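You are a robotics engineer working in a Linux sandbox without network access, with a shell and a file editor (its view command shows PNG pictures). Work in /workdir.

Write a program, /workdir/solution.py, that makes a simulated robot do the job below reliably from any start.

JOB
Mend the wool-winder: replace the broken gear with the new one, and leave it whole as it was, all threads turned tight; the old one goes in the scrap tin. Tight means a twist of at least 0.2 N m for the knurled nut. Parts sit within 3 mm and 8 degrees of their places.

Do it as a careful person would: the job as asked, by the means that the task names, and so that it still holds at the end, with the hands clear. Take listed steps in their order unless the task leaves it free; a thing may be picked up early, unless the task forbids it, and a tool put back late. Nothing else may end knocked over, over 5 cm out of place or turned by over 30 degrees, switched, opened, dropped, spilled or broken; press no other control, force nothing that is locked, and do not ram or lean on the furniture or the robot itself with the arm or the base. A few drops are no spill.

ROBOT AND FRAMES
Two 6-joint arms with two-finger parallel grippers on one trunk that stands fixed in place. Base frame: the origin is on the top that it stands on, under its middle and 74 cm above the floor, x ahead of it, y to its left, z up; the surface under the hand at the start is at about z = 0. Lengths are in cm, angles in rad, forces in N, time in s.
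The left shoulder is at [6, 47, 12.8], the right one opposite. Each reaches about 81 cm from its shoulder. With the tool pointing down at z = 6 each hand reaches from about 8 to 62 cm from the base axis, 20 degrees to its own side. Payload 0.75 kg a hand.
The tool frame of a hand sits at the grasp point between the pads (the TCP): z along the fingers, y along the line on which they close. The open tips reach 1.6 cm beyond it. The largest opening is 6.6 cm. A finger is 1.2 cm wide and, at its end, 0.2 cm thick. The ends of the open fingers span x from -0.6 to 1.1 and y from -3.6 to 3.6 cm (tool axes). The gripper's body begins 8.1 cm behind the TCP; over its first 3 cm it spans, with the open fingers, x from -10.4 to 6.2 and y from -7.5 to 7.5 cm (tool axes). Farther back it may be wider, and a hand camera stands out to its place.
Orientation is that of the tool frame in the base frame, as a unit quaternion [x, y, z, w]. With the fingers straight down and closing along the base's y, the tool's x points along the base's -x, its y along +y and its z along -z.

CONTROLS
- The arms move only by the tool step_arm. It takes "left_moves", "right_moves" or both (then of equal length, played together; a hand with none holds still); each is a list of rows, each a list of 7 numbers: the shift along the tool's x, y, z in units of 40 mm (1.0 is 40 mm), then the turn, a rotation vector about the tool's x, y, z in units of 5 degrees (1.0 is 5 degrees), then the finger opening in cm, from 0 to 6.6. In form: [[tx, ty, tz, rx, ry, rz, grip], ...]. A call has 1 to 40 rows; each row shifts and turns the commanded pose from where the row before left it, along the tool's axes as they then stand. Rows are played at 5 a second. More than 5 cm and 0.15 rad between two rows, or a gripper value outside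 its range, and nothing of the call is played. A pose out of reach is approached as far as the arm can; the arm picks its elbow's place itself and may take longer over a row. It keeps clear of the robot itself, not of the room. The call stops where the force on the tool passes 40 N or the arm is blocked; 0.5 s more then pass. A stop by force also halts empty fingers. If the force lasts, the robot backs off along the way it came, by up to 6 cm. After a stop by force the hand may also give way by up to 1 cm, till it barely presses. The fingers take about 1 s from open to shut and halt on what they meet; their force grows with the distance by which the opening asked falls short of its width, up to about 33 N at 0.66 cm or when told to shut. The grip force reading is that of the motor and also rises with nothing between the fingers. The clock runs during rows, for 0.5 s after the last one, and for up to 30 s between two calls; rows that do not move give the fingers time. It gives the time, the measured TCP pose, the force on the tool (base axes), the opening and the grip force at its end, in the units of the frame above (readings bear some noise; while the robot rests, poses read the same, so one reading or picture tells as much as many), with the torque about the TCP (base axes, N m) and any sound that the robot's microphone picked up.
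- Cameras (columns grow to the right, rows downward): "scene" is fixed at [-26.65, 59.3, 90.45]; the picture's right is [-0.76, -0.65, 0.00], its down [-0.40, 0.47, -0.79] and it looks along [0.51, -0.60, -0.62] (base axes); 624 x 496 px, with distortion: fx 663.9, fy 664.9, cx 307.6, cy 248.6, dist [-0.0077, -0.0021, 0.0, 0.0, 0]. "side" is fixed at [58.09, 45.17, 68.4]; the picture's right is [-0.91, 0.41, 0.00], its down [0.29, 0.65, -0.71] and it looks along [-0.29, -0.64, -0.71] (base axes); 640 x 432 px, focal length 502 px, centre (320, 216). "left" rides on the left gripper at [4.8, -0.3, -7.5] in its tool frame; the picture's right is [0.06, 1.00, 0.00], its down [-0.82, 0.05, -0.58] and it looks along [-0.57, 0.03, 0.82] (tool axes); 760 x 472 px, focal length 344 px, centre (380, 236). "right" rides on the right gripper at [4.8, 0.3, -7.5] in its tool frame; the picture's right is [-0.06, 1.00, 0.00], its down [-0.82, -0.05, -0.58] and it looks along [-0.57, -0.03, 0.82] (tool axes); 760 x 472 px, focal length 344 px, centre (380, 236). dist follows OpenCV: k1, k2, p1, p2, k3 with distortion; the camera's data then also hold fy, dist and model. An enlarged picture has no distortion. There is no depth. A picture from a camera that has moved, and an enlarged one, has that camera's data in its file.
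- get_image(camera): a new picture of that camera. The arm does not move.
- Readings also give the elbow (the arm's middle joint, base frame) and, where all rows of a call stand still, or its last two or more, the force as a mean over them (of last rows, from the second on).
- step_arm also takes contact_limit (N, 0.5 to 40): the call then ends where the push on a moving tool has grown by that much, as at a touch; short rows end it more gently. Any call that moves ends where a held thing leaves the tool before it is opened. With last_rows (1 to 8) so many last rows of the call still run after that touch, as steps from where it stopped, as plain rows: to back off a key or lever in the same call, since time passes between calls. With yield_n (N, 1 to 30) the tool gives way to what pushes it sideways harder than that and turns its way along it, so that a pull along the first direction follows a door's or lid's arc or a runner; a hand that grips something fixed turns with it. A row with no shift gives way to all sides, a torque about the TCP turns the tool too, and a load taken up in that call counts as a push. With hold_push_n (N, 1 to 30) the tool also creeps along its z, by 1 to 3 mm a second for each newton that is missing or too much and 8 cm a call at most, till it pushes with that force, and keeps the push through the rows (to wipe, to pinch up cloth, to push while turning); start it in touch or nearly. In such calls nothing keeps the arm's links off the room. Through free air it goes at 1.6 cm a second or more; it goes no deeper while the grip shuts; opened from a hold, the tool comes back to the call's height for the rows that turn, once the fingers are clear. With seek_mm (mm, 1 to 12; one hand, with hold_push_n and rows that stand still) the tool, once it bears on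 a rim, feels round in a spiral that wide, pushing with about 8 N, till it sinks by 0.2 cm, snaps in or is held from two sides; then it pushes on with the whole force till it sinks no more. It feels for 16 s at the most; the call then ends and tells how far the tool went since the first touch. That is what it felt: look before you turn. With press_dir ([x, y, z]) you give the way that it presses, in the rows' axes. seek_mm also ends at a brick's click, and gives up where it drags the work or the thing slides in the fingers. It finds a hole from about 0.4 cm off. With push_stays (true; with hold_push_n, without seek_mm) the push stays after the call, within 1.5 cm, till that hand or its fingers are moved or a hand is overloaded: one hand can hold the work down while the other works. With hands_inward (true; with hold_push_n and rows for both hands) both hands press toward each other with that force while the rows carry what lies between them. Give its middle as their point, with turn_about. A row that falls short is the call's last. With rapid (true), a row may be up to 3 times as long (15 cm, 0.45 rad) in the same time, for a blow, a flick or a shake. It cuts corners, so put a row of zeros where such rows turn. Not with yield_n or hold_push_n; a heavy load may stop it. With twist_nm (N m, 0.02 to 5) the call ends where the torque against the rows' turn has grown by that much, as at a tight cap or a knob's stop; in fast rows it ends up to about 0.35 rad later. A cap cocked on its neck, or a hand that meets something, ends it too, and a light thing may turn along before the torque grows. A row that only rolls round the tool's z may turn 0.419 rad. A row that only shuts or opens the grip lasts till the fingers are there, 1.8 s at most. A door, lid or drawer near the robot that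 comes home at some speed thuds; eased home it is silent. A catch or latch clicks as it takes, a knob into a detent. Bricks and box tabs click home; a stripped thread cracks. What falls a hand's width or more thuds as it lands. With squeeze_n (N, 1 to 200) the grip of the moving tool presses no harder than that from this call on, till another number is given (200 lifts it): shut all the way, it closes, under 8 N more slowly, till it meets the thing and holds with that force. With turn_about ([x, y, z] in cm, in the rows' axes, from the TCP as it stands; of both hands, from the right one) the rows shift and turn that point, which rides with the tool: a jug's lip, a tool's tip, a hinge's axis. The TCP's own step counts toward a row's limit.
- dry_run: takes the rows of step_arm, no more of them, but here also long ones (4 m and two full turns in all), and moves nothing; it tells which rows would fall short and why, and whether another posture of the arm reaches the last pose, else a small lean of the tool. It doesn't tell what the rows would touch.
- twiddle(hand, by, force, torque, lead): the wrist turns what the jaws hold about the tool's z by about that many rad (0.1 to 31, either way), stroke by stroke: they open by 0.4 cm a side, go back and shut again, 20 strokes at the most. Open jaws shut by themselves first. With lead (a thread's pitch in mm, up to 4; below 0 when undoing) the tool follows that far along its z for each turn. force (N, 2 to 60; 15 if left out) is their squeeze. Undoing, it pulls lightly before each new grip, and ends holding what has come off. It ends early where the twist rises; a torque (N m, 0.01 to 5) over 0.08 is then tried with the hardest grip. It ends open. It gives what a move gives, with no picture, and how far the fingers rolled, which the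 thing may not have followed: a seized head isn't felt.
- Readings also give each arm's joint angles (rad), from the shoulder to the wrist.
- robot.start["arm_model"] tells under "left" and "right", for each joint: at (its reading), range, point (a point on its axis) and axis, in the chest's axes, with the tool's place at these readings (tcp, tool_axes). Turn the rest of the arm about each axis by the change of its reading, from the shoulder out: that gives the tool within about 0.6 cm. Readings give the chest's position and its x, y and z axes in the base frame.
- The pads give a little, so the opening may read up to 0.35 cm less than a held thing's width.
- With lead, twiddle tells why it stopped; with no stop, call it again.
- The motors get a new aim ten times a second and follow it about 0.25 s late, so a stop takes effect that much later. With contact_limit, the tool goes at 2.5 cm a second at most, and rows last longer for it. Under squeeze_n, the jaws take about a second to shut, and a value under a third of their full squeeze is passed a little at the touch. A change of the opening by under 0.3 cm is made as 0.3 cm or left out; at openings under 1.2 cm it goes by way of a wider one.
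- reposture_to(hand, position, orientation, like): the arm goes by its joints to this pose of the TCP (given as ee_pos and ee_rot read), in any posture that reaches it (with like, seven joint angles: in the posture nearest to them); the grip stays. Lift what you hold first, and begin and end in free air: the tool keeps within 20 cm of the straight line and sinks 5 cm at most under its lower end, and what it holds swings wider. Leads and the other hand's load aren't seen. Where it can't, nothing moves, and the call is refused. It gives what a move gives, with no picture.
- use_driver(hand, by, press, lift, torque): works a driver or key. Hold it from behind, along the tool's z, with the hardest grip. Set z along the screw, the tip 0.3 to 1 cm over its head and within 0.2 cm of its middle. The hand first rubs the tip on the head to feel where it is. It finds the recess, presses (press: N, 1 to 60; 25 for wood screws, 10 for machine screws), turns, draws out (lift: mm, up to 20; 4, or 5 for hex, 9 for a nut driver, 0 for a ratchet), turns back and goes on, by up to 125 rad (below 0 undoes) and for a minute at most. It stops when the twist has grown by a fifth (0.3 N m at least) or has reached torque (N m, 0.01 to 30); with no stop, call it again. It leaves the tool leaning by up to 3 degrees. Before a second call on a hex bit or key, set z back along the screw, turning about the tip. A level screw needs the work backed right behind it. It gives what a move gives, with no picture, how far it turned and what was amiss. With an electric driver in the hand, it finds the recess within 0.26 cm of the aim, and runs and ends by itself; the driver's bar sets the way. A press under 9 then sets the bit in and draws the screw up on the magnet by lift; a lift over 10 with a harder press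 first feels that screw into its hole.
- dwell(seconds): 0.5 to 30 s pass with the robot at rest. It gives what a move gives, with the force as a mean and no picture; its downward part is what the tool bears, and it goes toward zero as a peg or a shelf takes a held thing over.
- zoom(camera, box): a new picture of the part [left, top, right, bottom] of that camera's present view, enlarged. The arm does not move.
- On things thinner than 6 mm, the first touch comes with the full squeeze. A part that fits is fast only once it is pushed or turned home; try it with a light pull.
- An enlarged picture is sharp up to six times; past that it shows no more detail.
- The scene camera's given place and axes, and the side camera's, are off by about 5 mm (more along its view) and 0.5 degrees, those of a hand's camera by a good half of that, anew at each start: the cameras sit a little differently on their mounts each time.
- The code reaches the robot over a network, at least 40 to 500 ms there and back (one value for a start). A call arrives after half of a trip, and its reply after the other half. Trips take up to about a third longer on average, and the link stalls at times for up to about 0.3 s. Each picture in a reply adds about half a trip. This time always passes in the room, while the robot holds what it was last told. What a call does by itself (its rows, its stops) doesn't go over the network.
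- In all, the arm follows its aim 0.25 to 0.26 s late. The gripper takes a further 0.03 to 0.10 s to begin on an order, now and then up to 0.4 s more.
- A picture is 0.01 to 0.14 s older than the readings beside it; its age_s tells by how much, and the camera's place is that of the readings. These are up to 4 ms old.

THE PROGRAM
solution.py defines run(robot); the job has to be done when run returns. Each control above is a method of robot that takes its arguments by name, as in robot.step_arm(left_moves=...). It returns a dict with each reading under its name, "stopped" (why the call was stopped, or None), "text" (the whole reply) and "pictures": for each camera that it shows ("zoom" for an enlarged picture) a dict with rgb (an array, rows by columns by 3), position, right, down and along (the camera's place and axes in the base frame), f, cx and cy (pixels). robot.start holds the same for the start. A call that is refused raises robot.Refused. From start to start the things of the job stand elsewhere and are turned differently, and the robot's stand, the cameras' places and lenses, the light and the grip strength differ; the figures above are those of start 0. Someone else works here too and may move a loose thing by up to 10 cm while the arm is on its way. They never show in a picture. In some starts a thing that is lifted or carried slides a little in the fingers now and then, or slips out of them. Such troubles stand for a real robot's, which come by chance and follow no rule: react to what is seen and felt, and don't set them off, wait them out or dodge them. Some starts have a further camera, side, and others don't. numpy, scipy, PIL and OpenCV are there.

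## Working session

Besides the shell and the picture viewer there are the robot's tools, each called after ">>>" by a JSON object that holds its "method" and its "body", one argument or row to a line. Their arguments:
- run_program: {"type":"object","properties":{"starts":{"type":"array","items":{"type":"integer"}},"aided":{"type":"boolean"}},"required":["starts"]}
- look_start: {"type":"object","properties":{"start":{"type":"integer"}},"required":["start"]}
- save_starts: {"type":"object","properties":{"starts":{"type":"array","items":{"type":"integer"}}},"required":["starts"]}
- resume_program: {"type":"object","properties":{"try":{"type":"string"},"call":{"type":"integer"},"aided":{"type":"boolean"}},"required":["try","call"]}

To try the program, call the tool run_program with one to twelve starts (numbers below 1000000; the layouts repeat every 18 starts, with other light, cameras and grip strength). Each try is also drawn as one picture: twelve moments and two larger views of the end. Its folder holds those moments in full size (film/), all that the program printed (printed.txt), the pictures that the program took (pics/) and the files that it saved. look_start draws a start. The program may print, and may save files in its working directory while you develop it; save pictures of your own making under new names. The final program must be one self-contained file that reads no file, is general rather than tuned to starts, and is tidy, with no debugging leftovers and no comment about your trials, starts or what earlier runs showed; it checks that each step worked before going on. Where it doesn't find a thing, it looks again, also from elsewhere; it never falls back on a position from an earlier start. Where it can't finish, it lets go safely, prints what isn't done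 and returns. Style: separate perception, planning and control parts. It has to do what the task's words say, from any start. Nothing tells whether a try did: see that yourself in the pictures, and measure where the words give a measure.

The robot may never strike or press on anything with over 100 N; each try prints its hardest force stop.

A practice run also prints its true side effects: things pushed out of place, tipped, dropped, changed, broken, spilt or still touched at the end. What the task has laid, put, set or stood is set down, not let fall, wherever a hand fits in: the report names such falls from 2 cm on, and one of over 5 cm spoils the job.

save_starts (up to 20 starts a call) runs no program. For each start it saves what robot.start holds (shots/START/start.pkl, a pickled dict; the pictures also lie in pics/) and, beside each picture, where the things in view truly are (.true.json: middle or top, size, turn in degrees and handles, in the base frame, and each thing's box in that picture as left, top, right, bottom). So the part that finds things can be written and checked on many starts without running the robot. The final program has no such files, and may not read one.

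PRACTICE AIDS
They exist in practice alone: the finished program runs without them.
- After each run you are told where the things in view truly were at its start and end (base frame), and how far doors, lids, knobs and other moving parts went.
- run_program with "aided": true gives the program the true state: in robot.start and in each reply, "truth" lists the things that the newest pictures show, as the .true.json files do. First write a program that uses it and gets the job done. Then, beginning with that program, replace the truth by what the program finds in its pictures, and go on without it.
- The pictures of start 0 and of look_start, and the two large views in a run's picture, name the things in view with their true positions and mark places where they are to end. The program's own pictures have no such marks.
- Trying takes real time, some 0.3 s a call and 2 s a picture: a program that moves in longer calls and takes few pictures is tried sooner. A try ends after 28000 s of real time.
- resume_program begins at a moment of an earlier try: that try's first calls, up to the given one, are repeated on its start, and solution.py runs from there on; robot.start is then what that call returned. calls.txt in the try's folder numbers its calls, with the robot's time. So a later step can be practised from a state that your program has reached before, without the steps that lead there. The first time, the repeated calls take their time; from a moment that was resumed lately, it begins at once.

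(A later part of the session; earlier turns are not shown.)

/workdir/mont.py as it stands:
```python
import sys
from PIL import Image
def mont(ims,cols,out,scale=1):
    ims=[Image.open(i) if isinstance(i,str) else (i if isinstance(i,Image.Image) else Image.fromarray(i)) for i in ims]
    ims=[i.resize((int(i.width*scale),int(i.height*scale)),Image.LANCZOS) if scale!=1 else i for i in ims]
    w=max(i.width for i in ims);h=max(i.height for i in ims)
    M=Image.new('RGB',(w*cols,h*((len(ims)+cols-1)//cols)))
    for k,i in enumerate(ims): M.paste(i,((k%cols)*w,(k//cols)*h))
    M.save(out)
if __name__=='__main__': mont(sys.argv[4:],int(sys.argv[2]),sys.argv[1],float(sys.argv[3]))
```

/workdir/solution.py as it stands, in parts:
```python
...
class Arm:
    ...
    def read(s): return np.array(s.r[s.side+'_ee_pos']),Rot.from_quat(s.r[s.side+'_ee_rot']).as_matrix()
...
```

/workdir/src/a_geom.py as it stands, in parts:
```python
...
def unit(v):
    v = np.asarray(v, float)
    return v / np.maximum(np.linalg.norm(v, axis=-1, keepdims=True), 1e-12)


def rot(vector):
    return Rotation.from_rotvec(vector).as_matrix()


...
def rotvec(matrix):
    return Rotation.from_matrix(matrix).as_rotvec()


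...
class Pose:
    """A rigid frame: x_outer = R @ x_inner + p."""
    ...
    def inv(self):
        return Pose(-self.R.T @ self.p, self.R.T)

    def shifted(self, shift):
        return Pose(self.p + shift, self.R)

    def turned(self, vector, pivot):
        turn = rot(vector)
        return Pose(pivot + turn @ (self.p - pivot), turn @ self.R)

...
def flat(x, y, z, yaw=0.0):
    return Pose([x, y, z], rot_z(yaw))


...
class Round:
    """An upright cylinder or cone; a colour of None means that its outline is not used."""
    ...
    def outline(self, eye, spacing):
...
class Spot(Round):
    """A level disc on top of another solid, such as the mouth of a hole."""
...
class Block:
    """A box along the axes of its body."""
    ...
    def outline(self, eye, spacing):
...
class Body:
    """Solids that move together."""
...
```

```bash
cd /workdir; cat > src/b_model.py <<'E'
# ======================================================================================
# The winder's parts. Each is drawn where it sits in the assembled winder: x along the
# base towards the yarn guide, z up from the table top.
# ======================================================================================

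BOARD_Z = 0.9
NUT_X, LARGE_X, IDLER_X, SMALL_X, GUIDE_X = (-12.0, 8.1), -7.1, -1.1, 3.15, 12.3


def on_axis(x, solids):
    for solid in solids:
        solid.at[0] += x
    return solids


BASE = [Block("green", (-14.5, -5.2, 1.0), (14.5, 5.2, 2.5), bevel=0.3)]
BRIDGE = [Block("cream", (-13.5, -1.6, 4.2), (13.7, 1.6, 5.0)), Spot("hole", 5.0, 0.45, (IDLER_X, 0))]
GEARS = [Round(None, 2.7, 3.9, 3.95, at=(LARGE_X, 0)), Round(None, 2.7, 3.9, 2.15, at=(SMALL_X, 0)),
         Round(None, 2.7, 3.9, 2.75, at=(IDLER_X, 0)),
         Round(None, 3.9, 6.7, 1.0, at=(LARGE_X, 0)), Round(None, 3.9, 6.7, 1.0, at=(SMALL_X, 0))]
NUT = [Round("brass", 5.0, 6.3, 1.28), Spot("hole", 6.3, 0.3)]
NUTS = [Round("brass", 5.0, 6.3, 1.28, at=(x, 0)) for x in NUT_X]
CONE = on_axis(SMALL_X, [Round("orange", 7.7, 14.7, 2.1, 1.5), Spot("hole", 14.7, 1.1)])
TURNTABLE = on_axis(SMALL_X, [Round("cream", 6.7, 7.7, 2.9)])
CRANK = on_axis(LARGE_X, [Round("red", 6.7, 8.7, 1.3, bevel=0.2)]) + [Block("red", (-11.5, -0.6, 7.7), (-7.1, 0.6, 8.3)), Round("wood", 8.3, 10.3, 0.9, at=(-11.5, 0), bevel=0.4)]
GUIDE = on_axis(GUIDE_X, [Round("blue", 10.0, 11.6, 0.9, bevel=0.2), Round("blue", 9.0, 10.0, 0.8, edges=False), Round(None, 5.0, 9.0, 0.4), Round(None, 5.0, 5.3, 0.75)])


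E
cat > src/c_view.py <<'E'
# ======================================================================================
# Perception: pictures, and fitting solids to their outlines
# ======================================================================================

# Colours as (log brightness, log red/green, log blue/green) against the grey board,
# each with its spread.
COLOURS = {
    "board": ((0.0, 0.0, 0.0), (0.5, 0.10, 0.12)),
    "green": ((-0.25, -0.40, -0.17), (0.55, 0.16, 0.14)),
    "cream": ((0.40, 0.0, -0.03), (0.35, 0.08, 0.13)),
    "white": ((0.60, -0.02, 0.08), (0.30, 0.08, 0.10)),
    "orange": ((-0.15, 0.62, -0.80), (0.50, 0.20, 0.35)),
    "red": ((-0.25, 1.15, 0.10), (0.50, 0.35, 0.25)),
    "blue": ((0.0, -0.52, 0.33), (0.50, 0.22, 0.16)),
    "brass": ((-0.10, 0.20, -0.85), (0.55, 0.14, 0.32)),
    "wood": ((0.25, 0.16, -0.28), (0.45, 0.10, 0.20)),
    "steel": ((0.25, -0.02, 0.08), (0.55, 0.10, 0.15)),
    "slate": ((-0.45, -0.03, 0.12), (0.55, 0.10, 0.14)),
    "hole": ((-0.9, 0.0, 0.0), (0.70, 0.50, 0.60)),
    "black": ((-1.3, 0.0, 0.03), (0.60, 0.20, 0.20)),
}
COLOUR_INDEX = {name: i for i, name in enumerate(COLOURS)}
COLOUR_MEAN = np.array([c[0] for c in COLOURS.values()])
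COLOUR_SPREAD = np.array([c[1] for c in COLOURS.values()])
UNKNOWN = -1


def tone(rgb):
    rgb = rgb + 4.0
    return np.log(np.stack([rgb.mean(-1), rgb[..., 0] / rgb[..., 1], rgb[..., 2] / rgb[..., 1]], -1))


def board_tone(rgb):
    """The tone of the commonest dull grey in a picture."""
    tones = tone(cv2.resize(rgb, None, fx=0.2, fy=0.2, interpolation=cv2.INTER_AREA)).reshape(-1, 3)
    tones = tones[(tones[:, 0] > 4.1) & (np.abs(tones[:, 1] - 0.04) < 0.14) & (np.abs(tones[:, 2] + 0.13) < 0.2)]
    if len(tones) < 50:
        return np.array([4.8, 0.04, -0.13])
    centre = np.array([np.percentile(tones[:, 0], 35), *np.median(tones[:, 1:], 0)])
    for _ in range(4):
        weight = np.exp(-0.5 * np.sum(((tones - centre) / (0.15, 0.04, 0.05)) ** 2, 1)) + 1e-9
        centre = weight @ tones / weight.sum()
    return centre


class View:
    """One picture with its pinhole camera. The camera's axes are right, down and along."""

    def __init__(self, picture, grey=None):
        self.rgb = np.asarray(picture["rgb"], np.float32)
        self.height, self.width = self.rgb.shape[:2]
        self.f = np.array([picture["f"], picture.get("fy", picture["f"])])
        self.centre = np.array([picture["cx"], picture["cy"]]) - 0.5
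        u, _, vt = np.linalg.svd(np.c_[picture["right"], picture["down"], picture["along"]])
        self.given = Pose(picture["position"], u @ vt)
        self.grey = board_tone(self.rgb) if grey is None else grey
        self.hidden = np.zeros((self.height, self.width), bool)

    def pixels(self, points):
        return points[..., :2] / np.maximum(points[..., 2:], 1e-3) * self.f + self.centre

    def rays(self, pixels):
        pixels = np.asarray(pixels, float)
        return unit(np.concatenate([(pixels - self.centre) / self.f, np.ones_like(pixels[..., :1])], -1))

    def on_level(self, camera, pixels, z):
        rays = self.rays(pixels) @ camera.R.T
        return camera.p + rays * ((z - camera.p[2]) / np.minimum(rays[..., 2:], -1e-3))

    def sample(self, pixels, image=None):
        pixels = np.asarray(pixels, np.float32)
        return cv2.remap(self.rgb if image is None else image, pixels[..., 0], pixels[..., 1],
                         cv2.INTER_LINEAR, borderMode=cv2.BORDER_REPLICATE)

    def sees(self, pixels, margin=3):
        u, v = np.round(pixels[..., 0]), np.round(pixels[..., 1])
        inside = (u >= margin) & (u < self.width - margin) & (v >= margin) & (v < self.height - margin)
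        return inside & ~self.hidden[np.clip(v, 0, self.height - 1).astype(int), np.clip(u, 0, self.width - 1).astype(int)]

    def misfit(self, rgb, colour):
        """Squared distance, in spreads, between pixel values and colours of the table above."""
        return np.sum(((tone(rgb) - self.grey - COLOUR_MEAN[colour]) / COLOUR_SPREAD[colour]) ** 2, -1)


def cast(bodies, rays, skip=None):
    """Distance and colour of the first solid along each ray; bodies are placed in the camera's frame."""
    depth, colour = np.full(len(rays), np.inf), np.full(len(rays), COLOUR_INDEX["board"])
    for body in bodies:
        eye, local = body.pose.inv().p, rays @ body.pose.R
        for solid in body.solids:
            t = solid.hit(eye, local)
            if skip is not None:
                t[skip == id(solid)] = np.inf
            colour[t < depth] = COLOUR_INDEX.get(solid.colour, UNKNOWN)
            depth = np.minimum(depth, t)
    return depth, colour


def visible_outline(view, body, others, spacing):
    """Outline points of a body (in its own frame), their normals in the picture and the colours on both sides."""
    eye = body.pose.inv().p
    drawn = [s for s in body.solids if s.edges and s.colour]
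    parts = [s.outline(eye, spacing) for s in drawn]
    points, out = np.vstack([p[0] for p in parts]), np.vstack([p[1] for p in parts])
    owner = np.concatenate([np.full(len(p[0]), id(s)) for p, s in zip(parts, drawn)])
    inner = np.concatenate([np.full(len(p[0]), COLOUR_INDEX[s.colour]) for p, s in zip(parts, drawn)])
    seen = body.pose(points)
    pixels = view.pixels(seen)
    plane = np.cross(np.cross(seen, out @ body.pose.R.T), seen)
    normal = unit(plane[:, :2] / view.f)
    keep = (seen[:, 2] > 1) & view.sees(pixels)
    points, seen, pixels, normal, owner, inner = (a[keep] for a in (points, seen, pixels, normal, owner, inner))
    rays = view.rays(np.vstack([pixels - 1.0 * normal, pixels + 2.5 * normal]))
    depth, colour = cast([body] + others, rays, np.tile(owner, 2))
    outer, reach = colour[len(points):], np.linalg.norm(seen, axis=1)
    keep = (depth[:len(points)] > reach - 0.15) & (depth[len(points):] > reach - 0.4)
    keep &= (outer != inner) & (outer != UNKNOWN)
    return points[keep], normal[keep], inner[keep], outer[keep]


def find_edges(view, pixels, normal, inner, outer, reach):
    """For each outline point, the offset along its normal of the likeliest edge, and a weight."""
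    step = 0.5 if reach <= 8 else 1.0
    side, span = int(2.5 / step), int(1 / step)
    offsets = np.arange(-int(reach / step) - side - 1, int(reach / step) + side + 2) * step
    line = pixels[:, None] + offsets[None, :, None] * normal[:, None]
    across = normal[:, None, ::-1] * (1, -1)
    profile = sum(view.sample(line + k * across) for k in (-1.2, 0, 1.2)) / 3
    index = np.arange(side, len(offsets) - side)
    change = (profile[:, index + span] - profile[:, index - span]) / np.exp(view.grey[0])
    shade = change.mean(-1, keepdims=True)
    strength = np.sqrt(shade[..., 0] ** 2 + 3 * np.sum((change - shade) ** 2, -1))
    misfit = view.misfit(profile[:, index - side], inner[:, None])
    misfit = misfit + 0.5 * np.minimum(view.misfit(profile[:, index + side], outer[:, None]), 9)
    score = strength / (strength + 0.25) * np.exp(-misfit / 6 - 0.5 * (offsets[index] / reach) ** 2)
    score = (score * view.sees(line[:, index], 2))[:, 1:-1]
    score *= (strength[:, 1:-1] >= strength[:, :-2]) & (strength[:, 1:-1] > strength[:, 2:]) & (strength[:, 1:-1] > 0.06)
    best, rows = score.argmax(1), np.arange(len(pixels))
    a, b, c = (strength[rows, best + k] for k in range(3))
    offset = offsets[index[best + 1]] + step * np.clip(0.5 * (a - c) / np.minimum(a - 2 * b + c, -1e-9), -1, 1)
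    return offset, np.clip(score[rows, best] / 0.3, 0, 1) * (score[rows, best] > 0.05)


class Fit:
    """A body's pose in the camera's frame, with the share and the number of its outline points that agree."""

    def __init__(self, pose, share=0.0, count=0, covariance=None):
        self.pose, self.share, self.count, self.covariance = pose, share, count, covariance


def fit_outline(view, body, others, slack, pivot, reaches=(12, 7, 4, 2.5, 2), spacing=0.25):
    """Move a body from its expected pose until its outline lies on the picture's edges.

    slack gives how far it is likely to be shifted along and turned about (through pivot) its own axes.
    """
    pivot, state = np.asarray(pivot, float), np.zeros(6)
    prior = np.diag(1 / np.square(slack))

    def placed():
        return body.pose @ Pose().turned(state[3:], pivot).shifted(state[:3])

    result = Fit(body.pose)
    for reach in reaches:
        points, normal, inner, outer = visible_outline(view, Body(body.solids, placed()), others, spacing)
        if len(points) < 8:
            return Fit(body.pose)
        pixels = view.pixels(placed()(points))
        offset, weight = find_edges(view, pixels, normal, inner, outer, reach)
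        target = np.sum(pixels * normal, 1) + offset
        for scale in (reach, reach / 2, reach / 3, max(reach / 5, 0.7)):
            seen = placed()(points)
            error = target - np.sum(view.pixels(seen) * normal, 1)
            pull = normal * view.f / seen[:, 2:]
            pull = np.c_[pull, -np.sum(pull * seen[:, :2], 1) / seen[:, 2]] @ body.pose.R
            jacobian = np.c_[pull, np.cross((points - pivot) @ rot(state[3:]).T, pull)]
            w = 0.25 * weight / (1 + (error / scale) ** 2) ** 2 / max(scale, 1.0) ** 2
            information = jacobian.T @ (jacobian * w[:, None]) + prior
            state += np.linalg.solve(information, jacobian.T @ (w * error) - prior @ state)
        agree = (weight > 0) & (np.abs(error) < 1.5)
        result = Fit(placed(), agree.mean(), int(agree.sum()), np.linalg.inv(information))
    return result


E
cat > dbg.py <<'E'
import glob,pickle,sys,json,time
import numpy as np, cv2
for _f in sorted(glob.glob('/workdir/src/[a-x]_*.py')): exec(compile(open(_f).read(),_f,'exec'))
from mont import mont
np.set_printoptions(precision=2,suppress=True,linewidth=160)
def overlay(view,bodies,scale=2,box=None,spacing=0.15,gamma=1.0):
    im=(255*(view.rgb/255)**gamma).astype('uint8')
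    im=cv2.resize(im,None,fx=scale,fy=scale,interpolation=cv2.INTER_CUBIC)
    hid=cv2.resize(view.hidden.astype('uint8'),None,fx=scale,fy=scale,interpolation=cv2.INTER_NEAREST)
    cs,_=cv2.findContours(hid,cv2.RETR_LIST,cv2.CHAIN_APPROX_NONE); cv2.drawContours(im,cs,-1,(255,255,0),1)
    for k,b in enumerate(bodies):
        if not any(s.edges and s.colour for s in b.solids): continue
        P,n,i,o=visible_outline(view,b,[x for x in bodies if x is not b],spacing)
        for u in (view.pixels(b.pose(P))+.5)*scale-.5:
            cv2.circle(im,(int(round(u[0])),int(round(u[1]))),1,[(255,0,255),(0,255,255),(0,0,255),(255,0,0)][k%4],-1)
    if box: im=im[int(box[1]*scale):int(box[3]*scale),int(box[0]*scale):int(box[2]*scale)]
    return im
def truth_pose(T):
    T={t['name']:t for t in T if 'centre' in t}
    a,b=np.array(T['large gear']['centre']),np.array(T['yarn guide']['centre'])
    c=T['winder base']['centre']
    return flat(c[0],c[1],0,np.arctan2(*(b-a)[1::-1]))
E
cat > /tmp/t1.py <<'E'
import sys; sys.path.insert(0,'/workdir')
from dbg import *
ALL=BASE+BRIDGE+GEARS+NUTS+CONE+TURNTABLE+CRANK+GUIDE
def coarse(view,body,rng=60):
    k=4
    g=np.stack(np.meshgrid(np.arange(0,view.width//k),np.arange(0,view.height//k)),-1)*k+(k-1)/2
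    small=cv2.resize(view.rgb,None,fx=1/k,fy=1/k,interpolation=cv2.INTER_AREA)
    best=None
    for a in np.radians([-6,-3,0,3,6]):
        b=Body(body.solids,body.pose@flat(0,0,0,a))
        col=cast([b],view.rays(g.reshape(-1,2)))[1].reshape(g.shape[:2])
        tot=0
        for c in ('green','orange','red','blue','brass'):
            m=(col==COLOUR_INDEX[c]).astype('float32'); e=(view.misfit(small,COLOUR_INDEX[c])<5).astype('float32')
            e[45:]=0
            tot=tot+cv2.matchTemplate(cv2.copyMakeBorder(e,*[rng//k]*4,cv2.BORDER_CONSTANT),m,cv2.TM_CCORR)*(1 if c=='green' else 2)
        j,i=np.unravel_index(tot.argmax(),tot.shape)
        if best is None or tot.max()>best[0]: best=(tot.max(),b,(np.array([i,j])-rng//k)*k)
    _,b,sh=best
    u=view.pixels(b.pose([0,0,5.])); r0,r1=view.rays(u),view.rays(u+sh)
    return Body(b.solids,Pose(R=rot(np.cross(r0,r1)))@b.pose)
for run in ['004_start4','004_start0']:
    D=pickle.load(open(f'runs/{run}/log.pkl','rb')); W=truth_pose(D['start']['truth'])
    out=[]
    for n,l in enumerate(D['log']):
        v=View(l['pic']); t=time.time()
        b=coarse(v,Body(ALL,v.given.inv()@W))
        v.hidden=cv2.dilate((v.rgb.mean(-1)<45).astype('uint8')*(np.arange(472)>140)[:,None].astype('uint8'),np.ones((7,7)))>0
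        f=fit_outline(v,b,[],[2,2,2,.1,.1,.1],(0,0,5),reaches=(20,12,8,5,3,2.5,2))
        cam=W@f.pose.inv()
        tool=Pose(l['r']['right_ee_pos'],Rotation.from_quat(l['r']['right_ee_rot']).as_matrix())
        tt=cam@v.given.inv()@tool
        print(n,tool.p,'yaw%4.0f'%np.degrees(np.arctan2(-tool.R[0,1],tool.R[1,1])),'dp',tt.p-tool.p,'dR',np.degrees(rotvec(tt.R@tool.R.T)),'%.2f'%f.share,f.count,'%.2fs'%(time.time()-t))
        out.append((tool,tt,l['r']['right_joint angles'],f.pose))
        if n==0 and run=='004_start4': mont([overlay(v,[Body(ALL,f.pose)],3,(40,0,640,230))],1,'v/a.png')
        if n>=23: break
    pickle.dump([(a.p,a.R,b.p,b.R,q,f.p,f.R) for a,b,q,f in out],open(f'/tmp/{run}.pkl','wb'))
E
python3 /tmp/t1.py
```

```text
0 [ 27.94 -12.11  20.14] yaw   0 dp [-0.46  0.31  0.58] dR [2.4  0.51 1.54] 0.90 517 0.22s
1 [ 27.94 -11.9   26.08] yaw   0 dp [-0.48  0.35  0.59] dR [2.14 0.45 1.79] 0.91 605 0.21s
2 [ 27.98 -11.68  20.01] yaw   0 dp [-0.46  0.34  0.57] dR [2.34 0.59 1.53] 0.92 525 0.21s
3 [ 26.14 -11.57  19.2 ] yaw   0 dp [-0.43  0.34  0.58] dR [2.42 1.17 1.37] 0.82 407 0.21s
4 [ 27.73 -11.89  20.  ] yaw  -0 dp [-0.46  0.3   0.57] dR [2.4  0.6  1.52] 0.89 509 0.21s
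5 [ 27.92 -15.44  19.33] yaw  -0 dp [-0.43  0.36  0.58] dR [2.31 0.56 1.39] 0.88 513 0.22s
6 [ 27.83 -12.09  20.06] yaw  -0 dp [-0.5   0.31  0.55] dR [2.37 0.41 1.54] 0.90 519 0.22s
7 [27.85 -8.13 19.91] yaw  -0 dp [-0.38  0.42  0.57] dR [2.12 0.95 1.44] 0.90 496 0.21s
8 [ 27.93 -11.57  19.05] yaw  -0 dp [-0.46  0.34  0.57] dR [2.41 0.68 1.5 ] 0.88 504 0.20s
9 [ 21.3  -11.44  21.17] yaw  -0 dp [-0.88  0.57  0.51] dR [1.76 0.02 1.17] 0.91 392 0.20s
10 [ 21.21 -21.61  21.66] yaw  -0 dp [-0.59  0.3   0.54] dR [2.43 0.45 2.04] 0.92 382 0.20s
11 [ 27.8  -22.04  22.07] yaw  -0 dp [-0.43  0.32  0.52] dR [ 2.39 -0.01  1.46] 0.95 589 0.21s
12 [27.98 -3.85 19.92] yaw  -0 dp [-0.5   0.43  0.35] dR [1.7  0.49 1.53] 0.91 500 0.21s
13 [ 28.99 -11.52  19.14] yaw  30 dp [-0.5   0.36  0.63] dR [ 2.28 -0.18  1.45] 0.81 348 0.20s
14 [ 29.03 -14.59  19.19] yaw  60 dp [-0.33  0.41  0.51] dR [ 2.65 -0.07  1.37] 0.92 456 0.20s
15 [ 29.12 -16.59  19.37] yaw  90 dp [-0.13  0.54  0.46] dR [2.82 0.47 1.26] 0.96 482 0.19s
16 [ 29.1  -23.69  19.64] yaw  90 dp [-0.08  0.48  0.48] dR [2.86 0.1  1.23] 0.94 615 0.21s
17 [ 28.95 -11.88  20.01] yaw  -0 dp [-0.46  0.37  0.55] dR [2.19 0.42 1.47] 0.90 521 0.21s
18 [ 28.9  -11.85  20.02] yaw -30 dp [-0.63  0.53  0.46] dR [1.71 0.22 1.24] 0.95 421 0.20s
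19 [28.95 -9.03 19.96] yaw -60 dp [-0.68  0.62  0.46] dR [1.73 0.52 1.32] 0.97 365 0.19s
20 [29.16 -7.   19.98] yaw -90 dp [-0.78  0.82  0.55] dR [1.68 0.52 1.62] 0.92 427 0.19s
21 [29.18 -2.01 19.77] yaw -90 dp [-0.78  0.66  0.31] dR [1.54 0.53 1.75] 0.95 592 0.20s
22 [ 28.08 -11.35  19.1 ] yaw  -0 dp [-0.41  0.31  0.58] dR [2.4  0.7  1.48] 0.89 502 0.20s
23 [ 28.15 -11.37  19.18] yaw  -0 dp [-0.37  0.44  0.57] dR [2.14 0.91 1.41] 0.89 503 0.20s
0 [ 33.22 -12.13  20.08] yaw   0 dp [-0.27  0.51  0.48] dR [ 2.65  1.33 -3.53] 0.90 485 0.21s
1 [ 33.26 -11.94  26.24] yaw   0 dp [-0.32  0.54  0.49] dR [ 2.29  1.09 -3.29] 0.95 627 0.21s
2 [ 33.51 -11.74  19.31] yaw  -0 dp [-0.22  0.54  0.47] dR [ 2.53  1.34 -3.58] 0.90 458 0.21s
3 [ 31.42 -11.63  18.99] yaw   0 dp [-0.4   0.55  0.4 ] dR [ 2.5   0.84 -3.53] 0.90 429 0.21s
4 [ 32.97 -11.89  20.08] yaw  -0 dp [-0.24  0.51  0.49] dR [ 2.71  1.47 -3.52] 0.90 508 0.23s
5 [ 33.25 -15.6   18.96] yaw  -0 dp [-0.3   0.45  0.43] dR [ 2.69  1.07 -3.62] 0.87 474 0.23s
6 [ 33.16 -12.09  20.17] yaw  -0 dp [-0.27  0.54  0.47] dR [ 2.58  1.4  -3.55] 0.89 501 0.23s
7 [33.16 -8.04 20.11] yaw  -0 dp [-0.19  0.55  0.48] dR [ 2.47  1.68 -3.45] 0.95 527 0.23s
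8 [ 33.24 -11.55  18.93] yaw  -0 dp [-0.25  0.54  0.49] dR [ 2.56  1.38 -3.6 ] 0.90 489 0.23s
9 [ 26.4  -11.52  21.01] yaw   0 dp [-0.79  0.74  0.47] dR [ 2.28  0.43 -3.66] 0.94 329 0.23s
10 [ 26.26 -21.59  21.5 ] yaw  -0 dp [-0.75  0.56  0.29] dR [ 2.7   0.11 -3.55] 0.88 323 0.23s
11 [ 33.03 -22.01  22.09] yaw  -0 dp [-0.29  0.44  0.38] dR [ 2.65  0.88 -3.59] 0.93 530 0.23s
12 [33.31 -3.91 20.11] yaw  -0 dp [-0.23  0.52  0.38] dR [ 2.27  1.56 -3.16] 0.96 487 0.24s
13 [ 34.14 -11.66  18.93] yaw  30 dp [-0.38  0.6   0.48] dR [ 1.9   0.74 -3.62] 0.88 409 0.22s
14 [ 34.17 -14.69  19.08] yaw  60 dp [-0.52  0.36  0.39] dR [ 2.31  0.15 -3.66] 0.93 407 0.22s
15 [ 34.34 -16.62  19.1 ] yaw  90 dp [-0.45  0.27  0.31] dR [ 2.47 -0.06 -3.58] 0.96 469 0.23s
16 [ 34.47 -23.56  19.37] yaw  90 dp [-0.42  0.26  0.26] dR [ 2.29 -0.32 -3.78] 0.96 574 0.23s
17 [ 34.25 -12.04  20.14] yaw  -0 dp [-0.35  0.64  0.39] dR [ 2.2   0.9  -3.66] 0.90 489 0.24s
18 [ 34.13 -11.94  20.14] yaw -30 dp [-0.34  0.56  0.46] dR [ 2.74  0.69 -3.67] 0.93 342 0.21s
19 [34.22 -8.97 20.08] yaw -60 dp [-0.27  0.57  0.4 ] dR [ 2.75  0.7  -3.26] 0.91 378 0.22s
20 [34.28 -6.89 20.13] yaw -90 dp [-0.02  0.58  0.38] dR [ 2.7   1.17 -3.31] 0.90 358 0.22s
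21 [34.36 -1.95 20.16] yaw -90 dp [-0.06  0.42  0.42] dR [ 2.86  1.1  -3.02] 0.95 539 0.24s
22 [ 33.25 -11.51  18.92] yaw  -0 dp [-0.23  0.52  0.46] dR [ 2.56  1.43 -3.57] 0.88 432 0.24s
23 [ 33.25 -11.51  18.92] yaw  -0 dp [-0.22  0.54  0.47] dR [ 2.52  1.45 -3.59] 0.89 465 0.23s
```

View /workdir/v/a.png

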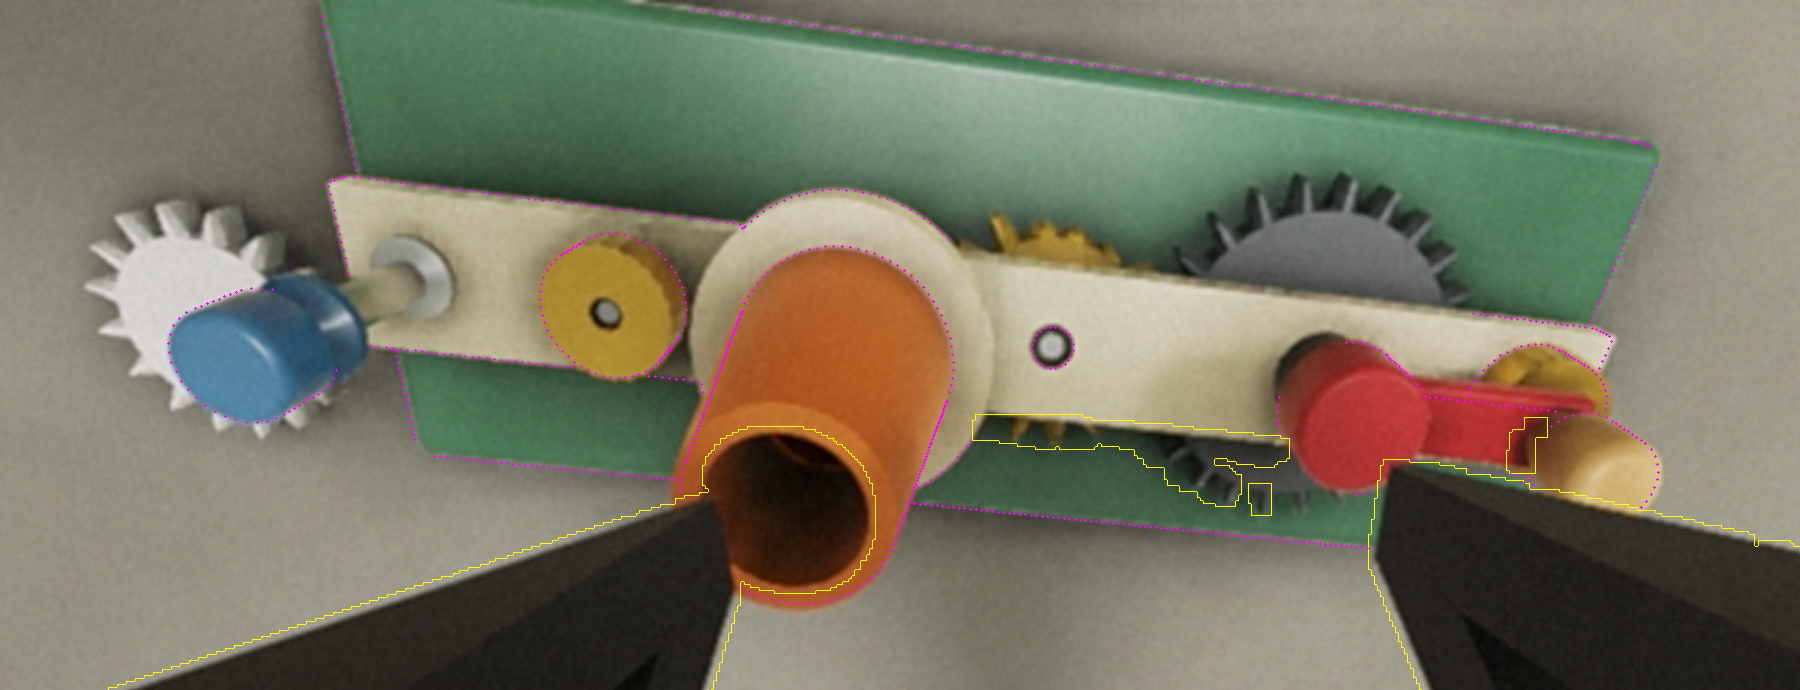

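```bash
cd /workdir
python3 - <<'E'
import re
s=open('src/c_view.py').read()
s=s.replace('''    "black": ((-1.3, 0.0, 0.03), (0.60, 0.20, 0.20)),
''','''    "black": ((-1.3, 0.0, 0.03), (0.60, 0.20, 0.20)),
    "any": ((0.3, 0.0, 0.0), (0.70, 3.00, 3.00)),
''')
open('src/c_view.py','w').write(s)
E
cat > /tmp/t2.py <<'E'
import sys; sys.path.insert(0,'/workdir')
from dbg import *
from scipy.optimize import least_squares
def tool(r,side): return Pose(r[side+'_ee_pos'],Rotation.from_quat(r[side+'_ee_rot']).as_matrix())
obs=[];mounts={'left':[],'right':[]}
for s in range(18):
    d=pickle.load(open(f'shots/{s}/start.pkl','rb'))
    for side in ('left','right'):
        v=View(d['pictures'][side]); m=tool(d,side).inv()@v.given; mounts[side].append(m)
        obs.append((v,side,d[side+'_finger_gap'],(s,side)))
for s in (4,0):
    for l in pickle.load(open(f'runs/004_start{s}/log.pkl','rb'))['log'][-7:-2]: obs.append((View(l['pic']),'right',l['r']['right_finger_gap'],(s,'right')))
M={}
for side in mounts:
    M[side]=Pose(np.mean([m.p for m in mounts[side]],0),Rotation.from_matrix([m.R for m in mounts[side]]).mean().as_matrix())
    print(side,np.round(M[side].p,3).tolist(),np.round(rotvec(M[side].R),4).tolist(),np.std([m.p for m in mounts[side]],0))
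keys=sorted({o[3] for o in obs})
x0=np.array([0.6,0.2,2.0,3.0, -0.6,0.0, -0.6,0.0,-2.2,0.1])
def lines(x,gap,sg):
    g=gap/2
    L=[((x[0],g+x[1],1.6),(x[2],g+x[3],-3.0),0.05,0.6,(1,1,0)),((0.5,g+x[5],1.6),(-0.5,g+x[5],1.6),0.1,0.9,(0,-1,0)),((x[6],g+x[7],1.6),(x[8],g+x[9],-4.0),0.04,0.85,(0,-1,0))]
    return [(np.array(a)*(1,sg,1),np.array(b)*(1,sg,1),t0,t1,np.array(n)*(1,sg,1)) for a,b,t0,t1,n in L]
def cam(side,y): return Pose(M[side].p+y[:3],rot(y[3:])@M[side].R).inv()
X=x0.copy();Y=np.zeros((len(keys),6))
for reach in (25,20,12,8,4,3):
    E=[]
    for v,side,gap,k in obs:
        c=cam(side,Y[keys.index(k)]); e=[]
        for sg in (-1,1):
            for j,(a,b,t0,t1,n) in enumerate(lines(X,gap,sg)):
                P=a+np.linspace(t0,t1,8 if j==1 else 24)[:,None]*(b-a); u=v.pixels(c(P)); d=unit(u[-1]-u[0]); nn=np.array([d[1],-d[0]])
                nn*=np.sign(nn@(v.pixels(c(P[0]+.01*n))-u[0]))
                off,w=find_edges(v,u,0*u+nn,np.full(len(u),COLOUR_INDEX['black']),np.full(len(u),COLOUR_INDEX['any']),reach)
                e.append((u+off[:,None]*nn,w))
        E.append(e)
    def res(z,split=False):
        x=z[:10];Yy=z[10:].reshape(-1,6);r=[]
        for (v,side,gap,k),e in zip(obs,E):
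            c=cam(side,Yy[keys.index(k)]); ls=lines(x,gap,-1)+lines(x,gap,1)
            U=v.pixels(c(np.array([l[:2] for l in ls]))); d=unit(U[:,1]-U[:,0])
            r.append(np.concatenate([w*((p-U[j,0])@[d[j,1],-d[j,0]]) for j,(p,w) in enumerate(e)]))
        if split: return r
        return np.concatenate(r+[(Yy/[.2,.2,.2,.004,.004,.004]).ravel(),(x-x0)/3])
    n=len(res(np.r_[X,Y.ravel()])); S=np.zeros((n,10+Y.size),bool); S[:,:10]=1; i=0
    for o,r in zip(obs,res(np.r_[X,Y.ravel()],True)): j=10+6*keys.index(o[3]); S[i:i+len(r),j:j+6]=1; i+=len(r)
    S[i:i+Y.size,10:]=np.eye(Y.size)
    z=least_squares(res,np.r_[X,Y.ravel()],loss='soft_l1',f_scale=max(1,reach/6),jac_sparsity=S,x_scale=np.r_[np.ones(10)*.1,np.tile([.1,.1,.1,.004,.004,.004],len(keys))],max_nfev=40).x
    X=z[:10];Y=z[10:].reshape(-1,6); r=res(z,True)
    print(reach,np.round(X,3).tolist(),np.median(np.abs(np.concatenate(r))),max(np.median(np.abs(q)) for q in r))
print(Y.mean(0),Y.std(0)*[1,1,1,57,57,57],np.abs(Y).max(0))
E
python3 /tmp/t2.py
```

```text
left [4.82, -0.299, -7.541] [-0.4901, -0.461, 1.4597] [0.02 0.02 0.02]
right [4.806, 0.223, -7.453] [-0.4679, -0.4979, 1.5748] [0.03 0.02 0.03]
25 [0.823, 0.536, 1.889, 2.004, -0.6, 0.007, -0.144, 0.024, -2.126, 0.527] 0.28064010196906064 1.39283081598725
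20 [0.781, 0.686, 1.889, 2.01, -0.6, 0.005, -0.126, 0.007, -2.163, 0.574] 0.1230706536846656 0.5007428215749246
12 [0.828, 0.497, 1.855, 2.111, -0.6, 0.004, -0.118, 0.003, -2.157, 0.572] 0.08789330378777319 0.3348925751783091
8 [0.868, 0.328, 1.819, 2.216, -0.6, 0.004, -0.11, 0.0, -2.149, 0.57] 0.09250385932945168 0.2713835160416386
4 [0.874, 0.255, 1.808, 2.216, -0.6, 0.006, -0.1, -0.003, -2.137, 0.566] 0.08557669205261373 0.27841181837658036
3 [0.874, 0.242, 1.804, 2.216, -0.6, 0.005, -0.094, -0.006, -2.136, 0.567] 0.08271382393403551 0.2981320721931311
[ 0.    0.   -0.06 -0.    0.   -0.  ] [0.23 0.13 0.36 0.19 0.14 0.18] [0.52 0.31 0.9  0.01 0.01 0.01]
```

```bash
cd /workdir
cat > /tmp/t3.py <<'E'
import sys; sys.path.insert(0,'/workdir')
from dbg import *
def fk(m,q):
    T=Pose();pts=[];ax=[]
    for j in range(7):
        if j==2: continue
        p,a=np.array(m['point'][j]),unit(m['axis'][j])
        pts.append(T(p));ax.append(T.R@a)
        T=T@Pose().turned(a*(q[j]-m['at'][j]),p)
    tcp=T(m['tcp']); pts=np.array(pts);ax=np.array(ax)
    return tcp+[0,0,12.8],np.r_[np.cross(ax,tcp-pts).T,ax.T]
for run in ['004_start4','004_start0']:
    D=pickle.load(open(f'runs/{run}/log.pkl','rb')); m=D['start']['arm_model']['right']; q0=np.array(m['at'])
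    for l in D['log'][:23]:
        q=np.array(l['r']['right_joint angles']); p,J=fk(m,q)
        R=Rotation.from_quat(l['r']['right_ee_rot']).as_matrix()
        e=np.linalg.solve(J,np.r_[l['cmd'][0]-l['r']['right_ee_pos'],rotvec(l['cmd'][1]@R.T)])
        print('dq',np.round(np.delete(q-q0,2)*1000).astype(int),'e',np.round(e*1000,1),'fk',p-l['r']['right_ee_pos']); q0=q
E
python3 /tmp/t3.py | awk 'NR<14 || (NR>23 && NR<37)'
```

```text
dq [ 778  114  -15   -5 -104  777] e [ -0.7   5.3  -2.7   7.  -10.    3.1] fk [-0.03  0.02 -0.05]
dq [   2   17 -224    0  202    1] e [-4.5  1.2  1.   9.5 -5.8 -0.8] fk [-0.01 -0.   -0.01]
dq [   2   -3  206    0 -197    4] e [ -6.3 -10.8  15.2   9.  -15.4  -4.4] fk [-0.01 -0.    0.03]
dq [ 40 -14  49   0 -16  40] e [ -3.9 -29.9  13.9   8.5 -11.4  -2.4] fk [-0.01  0.02 -0.04]
dq [-37   0 -28  -2   4 -33] e [ -8.1   4.3  -5.9   7.5  -3.1 -10.4] fk [ 0.01 -0.   -0.  ]
dq [-52 -84 136   0 -35 -53] e [-10.8 -24.8   9.4   7.2  -6.3 -13.4] fk [-0.01  0.01 -0.03]
dq [  47   75 -127    0   28   49] e [ -4.1  12.2 -14.8   8.9   3.4  -8.5] fk [ 0.02 -0.01  0.04]
dq [  47  126 -173    0   52   46] e [ -3.   11.8 -20.6   8.1   6.4  -7. ] fk [-0.   -0.   -0.03]
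dq [-42 -89 157   0 -45 -40] e [ -8.2 -25.2   3.2   8.1  -3.5 -12.7] fk [-0.01 -0.04 -0.01]
dq [ 148 -110   79   -1   23  148] e [ -2.4 -27.5   7.9  11.4   2.7  -6.8] fk [ 0.02 -0.05 -0.03]
dq [-131 -304  331    0  -34 -133] e [ -4.4 -19.    7.4  10.8  -3.   -7. ] fk [0.02 0.02 0.04]
dq [-179  105 -122    0    4 -180] e [ -6.   12.6 -11.6  10.2   2.4 -10.4] fk [-0.01 -0.02 -0.02]
dq [ 244  551 -686    1  138  243] e [-4.   1.2 -4.6  9.9  1.7 -5. ] fk [ 0.02 -0.02  0.04]
dq [ 248  343 -122    1 -224  251] e [ 3.4  3.6 -2.7  3.4 -8.4  3.5] fk [-0.01 -0.01  0.01]
dq [   2   30 -251    0  212    0] e [ 1.6  2.9  3.8  3.2 -4.2  4.3] fk [-0.    0.01 -0.02]
dq [  -2   -2  237    0 -214    0] e [  3.1 -22.2  10.1   3.5  -5.5   1.1] fk [ 0.01  0.   -0.05]
dq [ 40 -38  66   0 -21  40] e [  0.4 -28.9   8.3   3.1  -4.3   0.3] fk [-0.01  0.01 -0.01]
dq [-31   3 -42   0   9 -31] e [ -4.5  11.7 -14.5   3.6   8.1  -6.5] fk [-0.06  0.02  0.02]
dq [-61 -75 145   0 -44 -59] e [ -3.4 -25.5   0.7   2.4   0.5  -5.5] fk [0.02 0.02 0.04]
dq [  54   73 -146    0   47   52] e [  2.4  12.3 -12.5   1.9   4.2   0.4] fk [-0.04 -0.02  0.05]
dq [  52  131 -196   -1   66   52] e [  0.8  10.8 -13.5   3.3   5.   -1. ] fk [ 0.03  0.01 -0.02]
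dq [-47 -87 175   1 -57 -45] e [ -4.2 -29.5   8.4   3.3  -6.4  -6.2] fk [ 0.04  0.01 -0.04]
dq [ 135 -146  141   -1   -5  133] e [ -1.8 -24.6   0.7   5.4   6.3  -1.9] fk [-0.02  0.01 -0.03]
dq [-150 -285  335    0  -55 -149] e [ -4.9 -17.2   2.    3.9   0.5  -9.2] fk [-0.02  0.05  0.01]
dq [-154  127 -167    0   21 -152] e [ -0.4  12.8 -12.7   2.6   5.6  -4.4] fk [ 0.   -0.04  0.01]
dq [ 260  559 -765    0  210  257] e [ 0.6  2.5 -0.6  6.2 -0.4  1.7] fk [-0.   -0.02  0.06]
```

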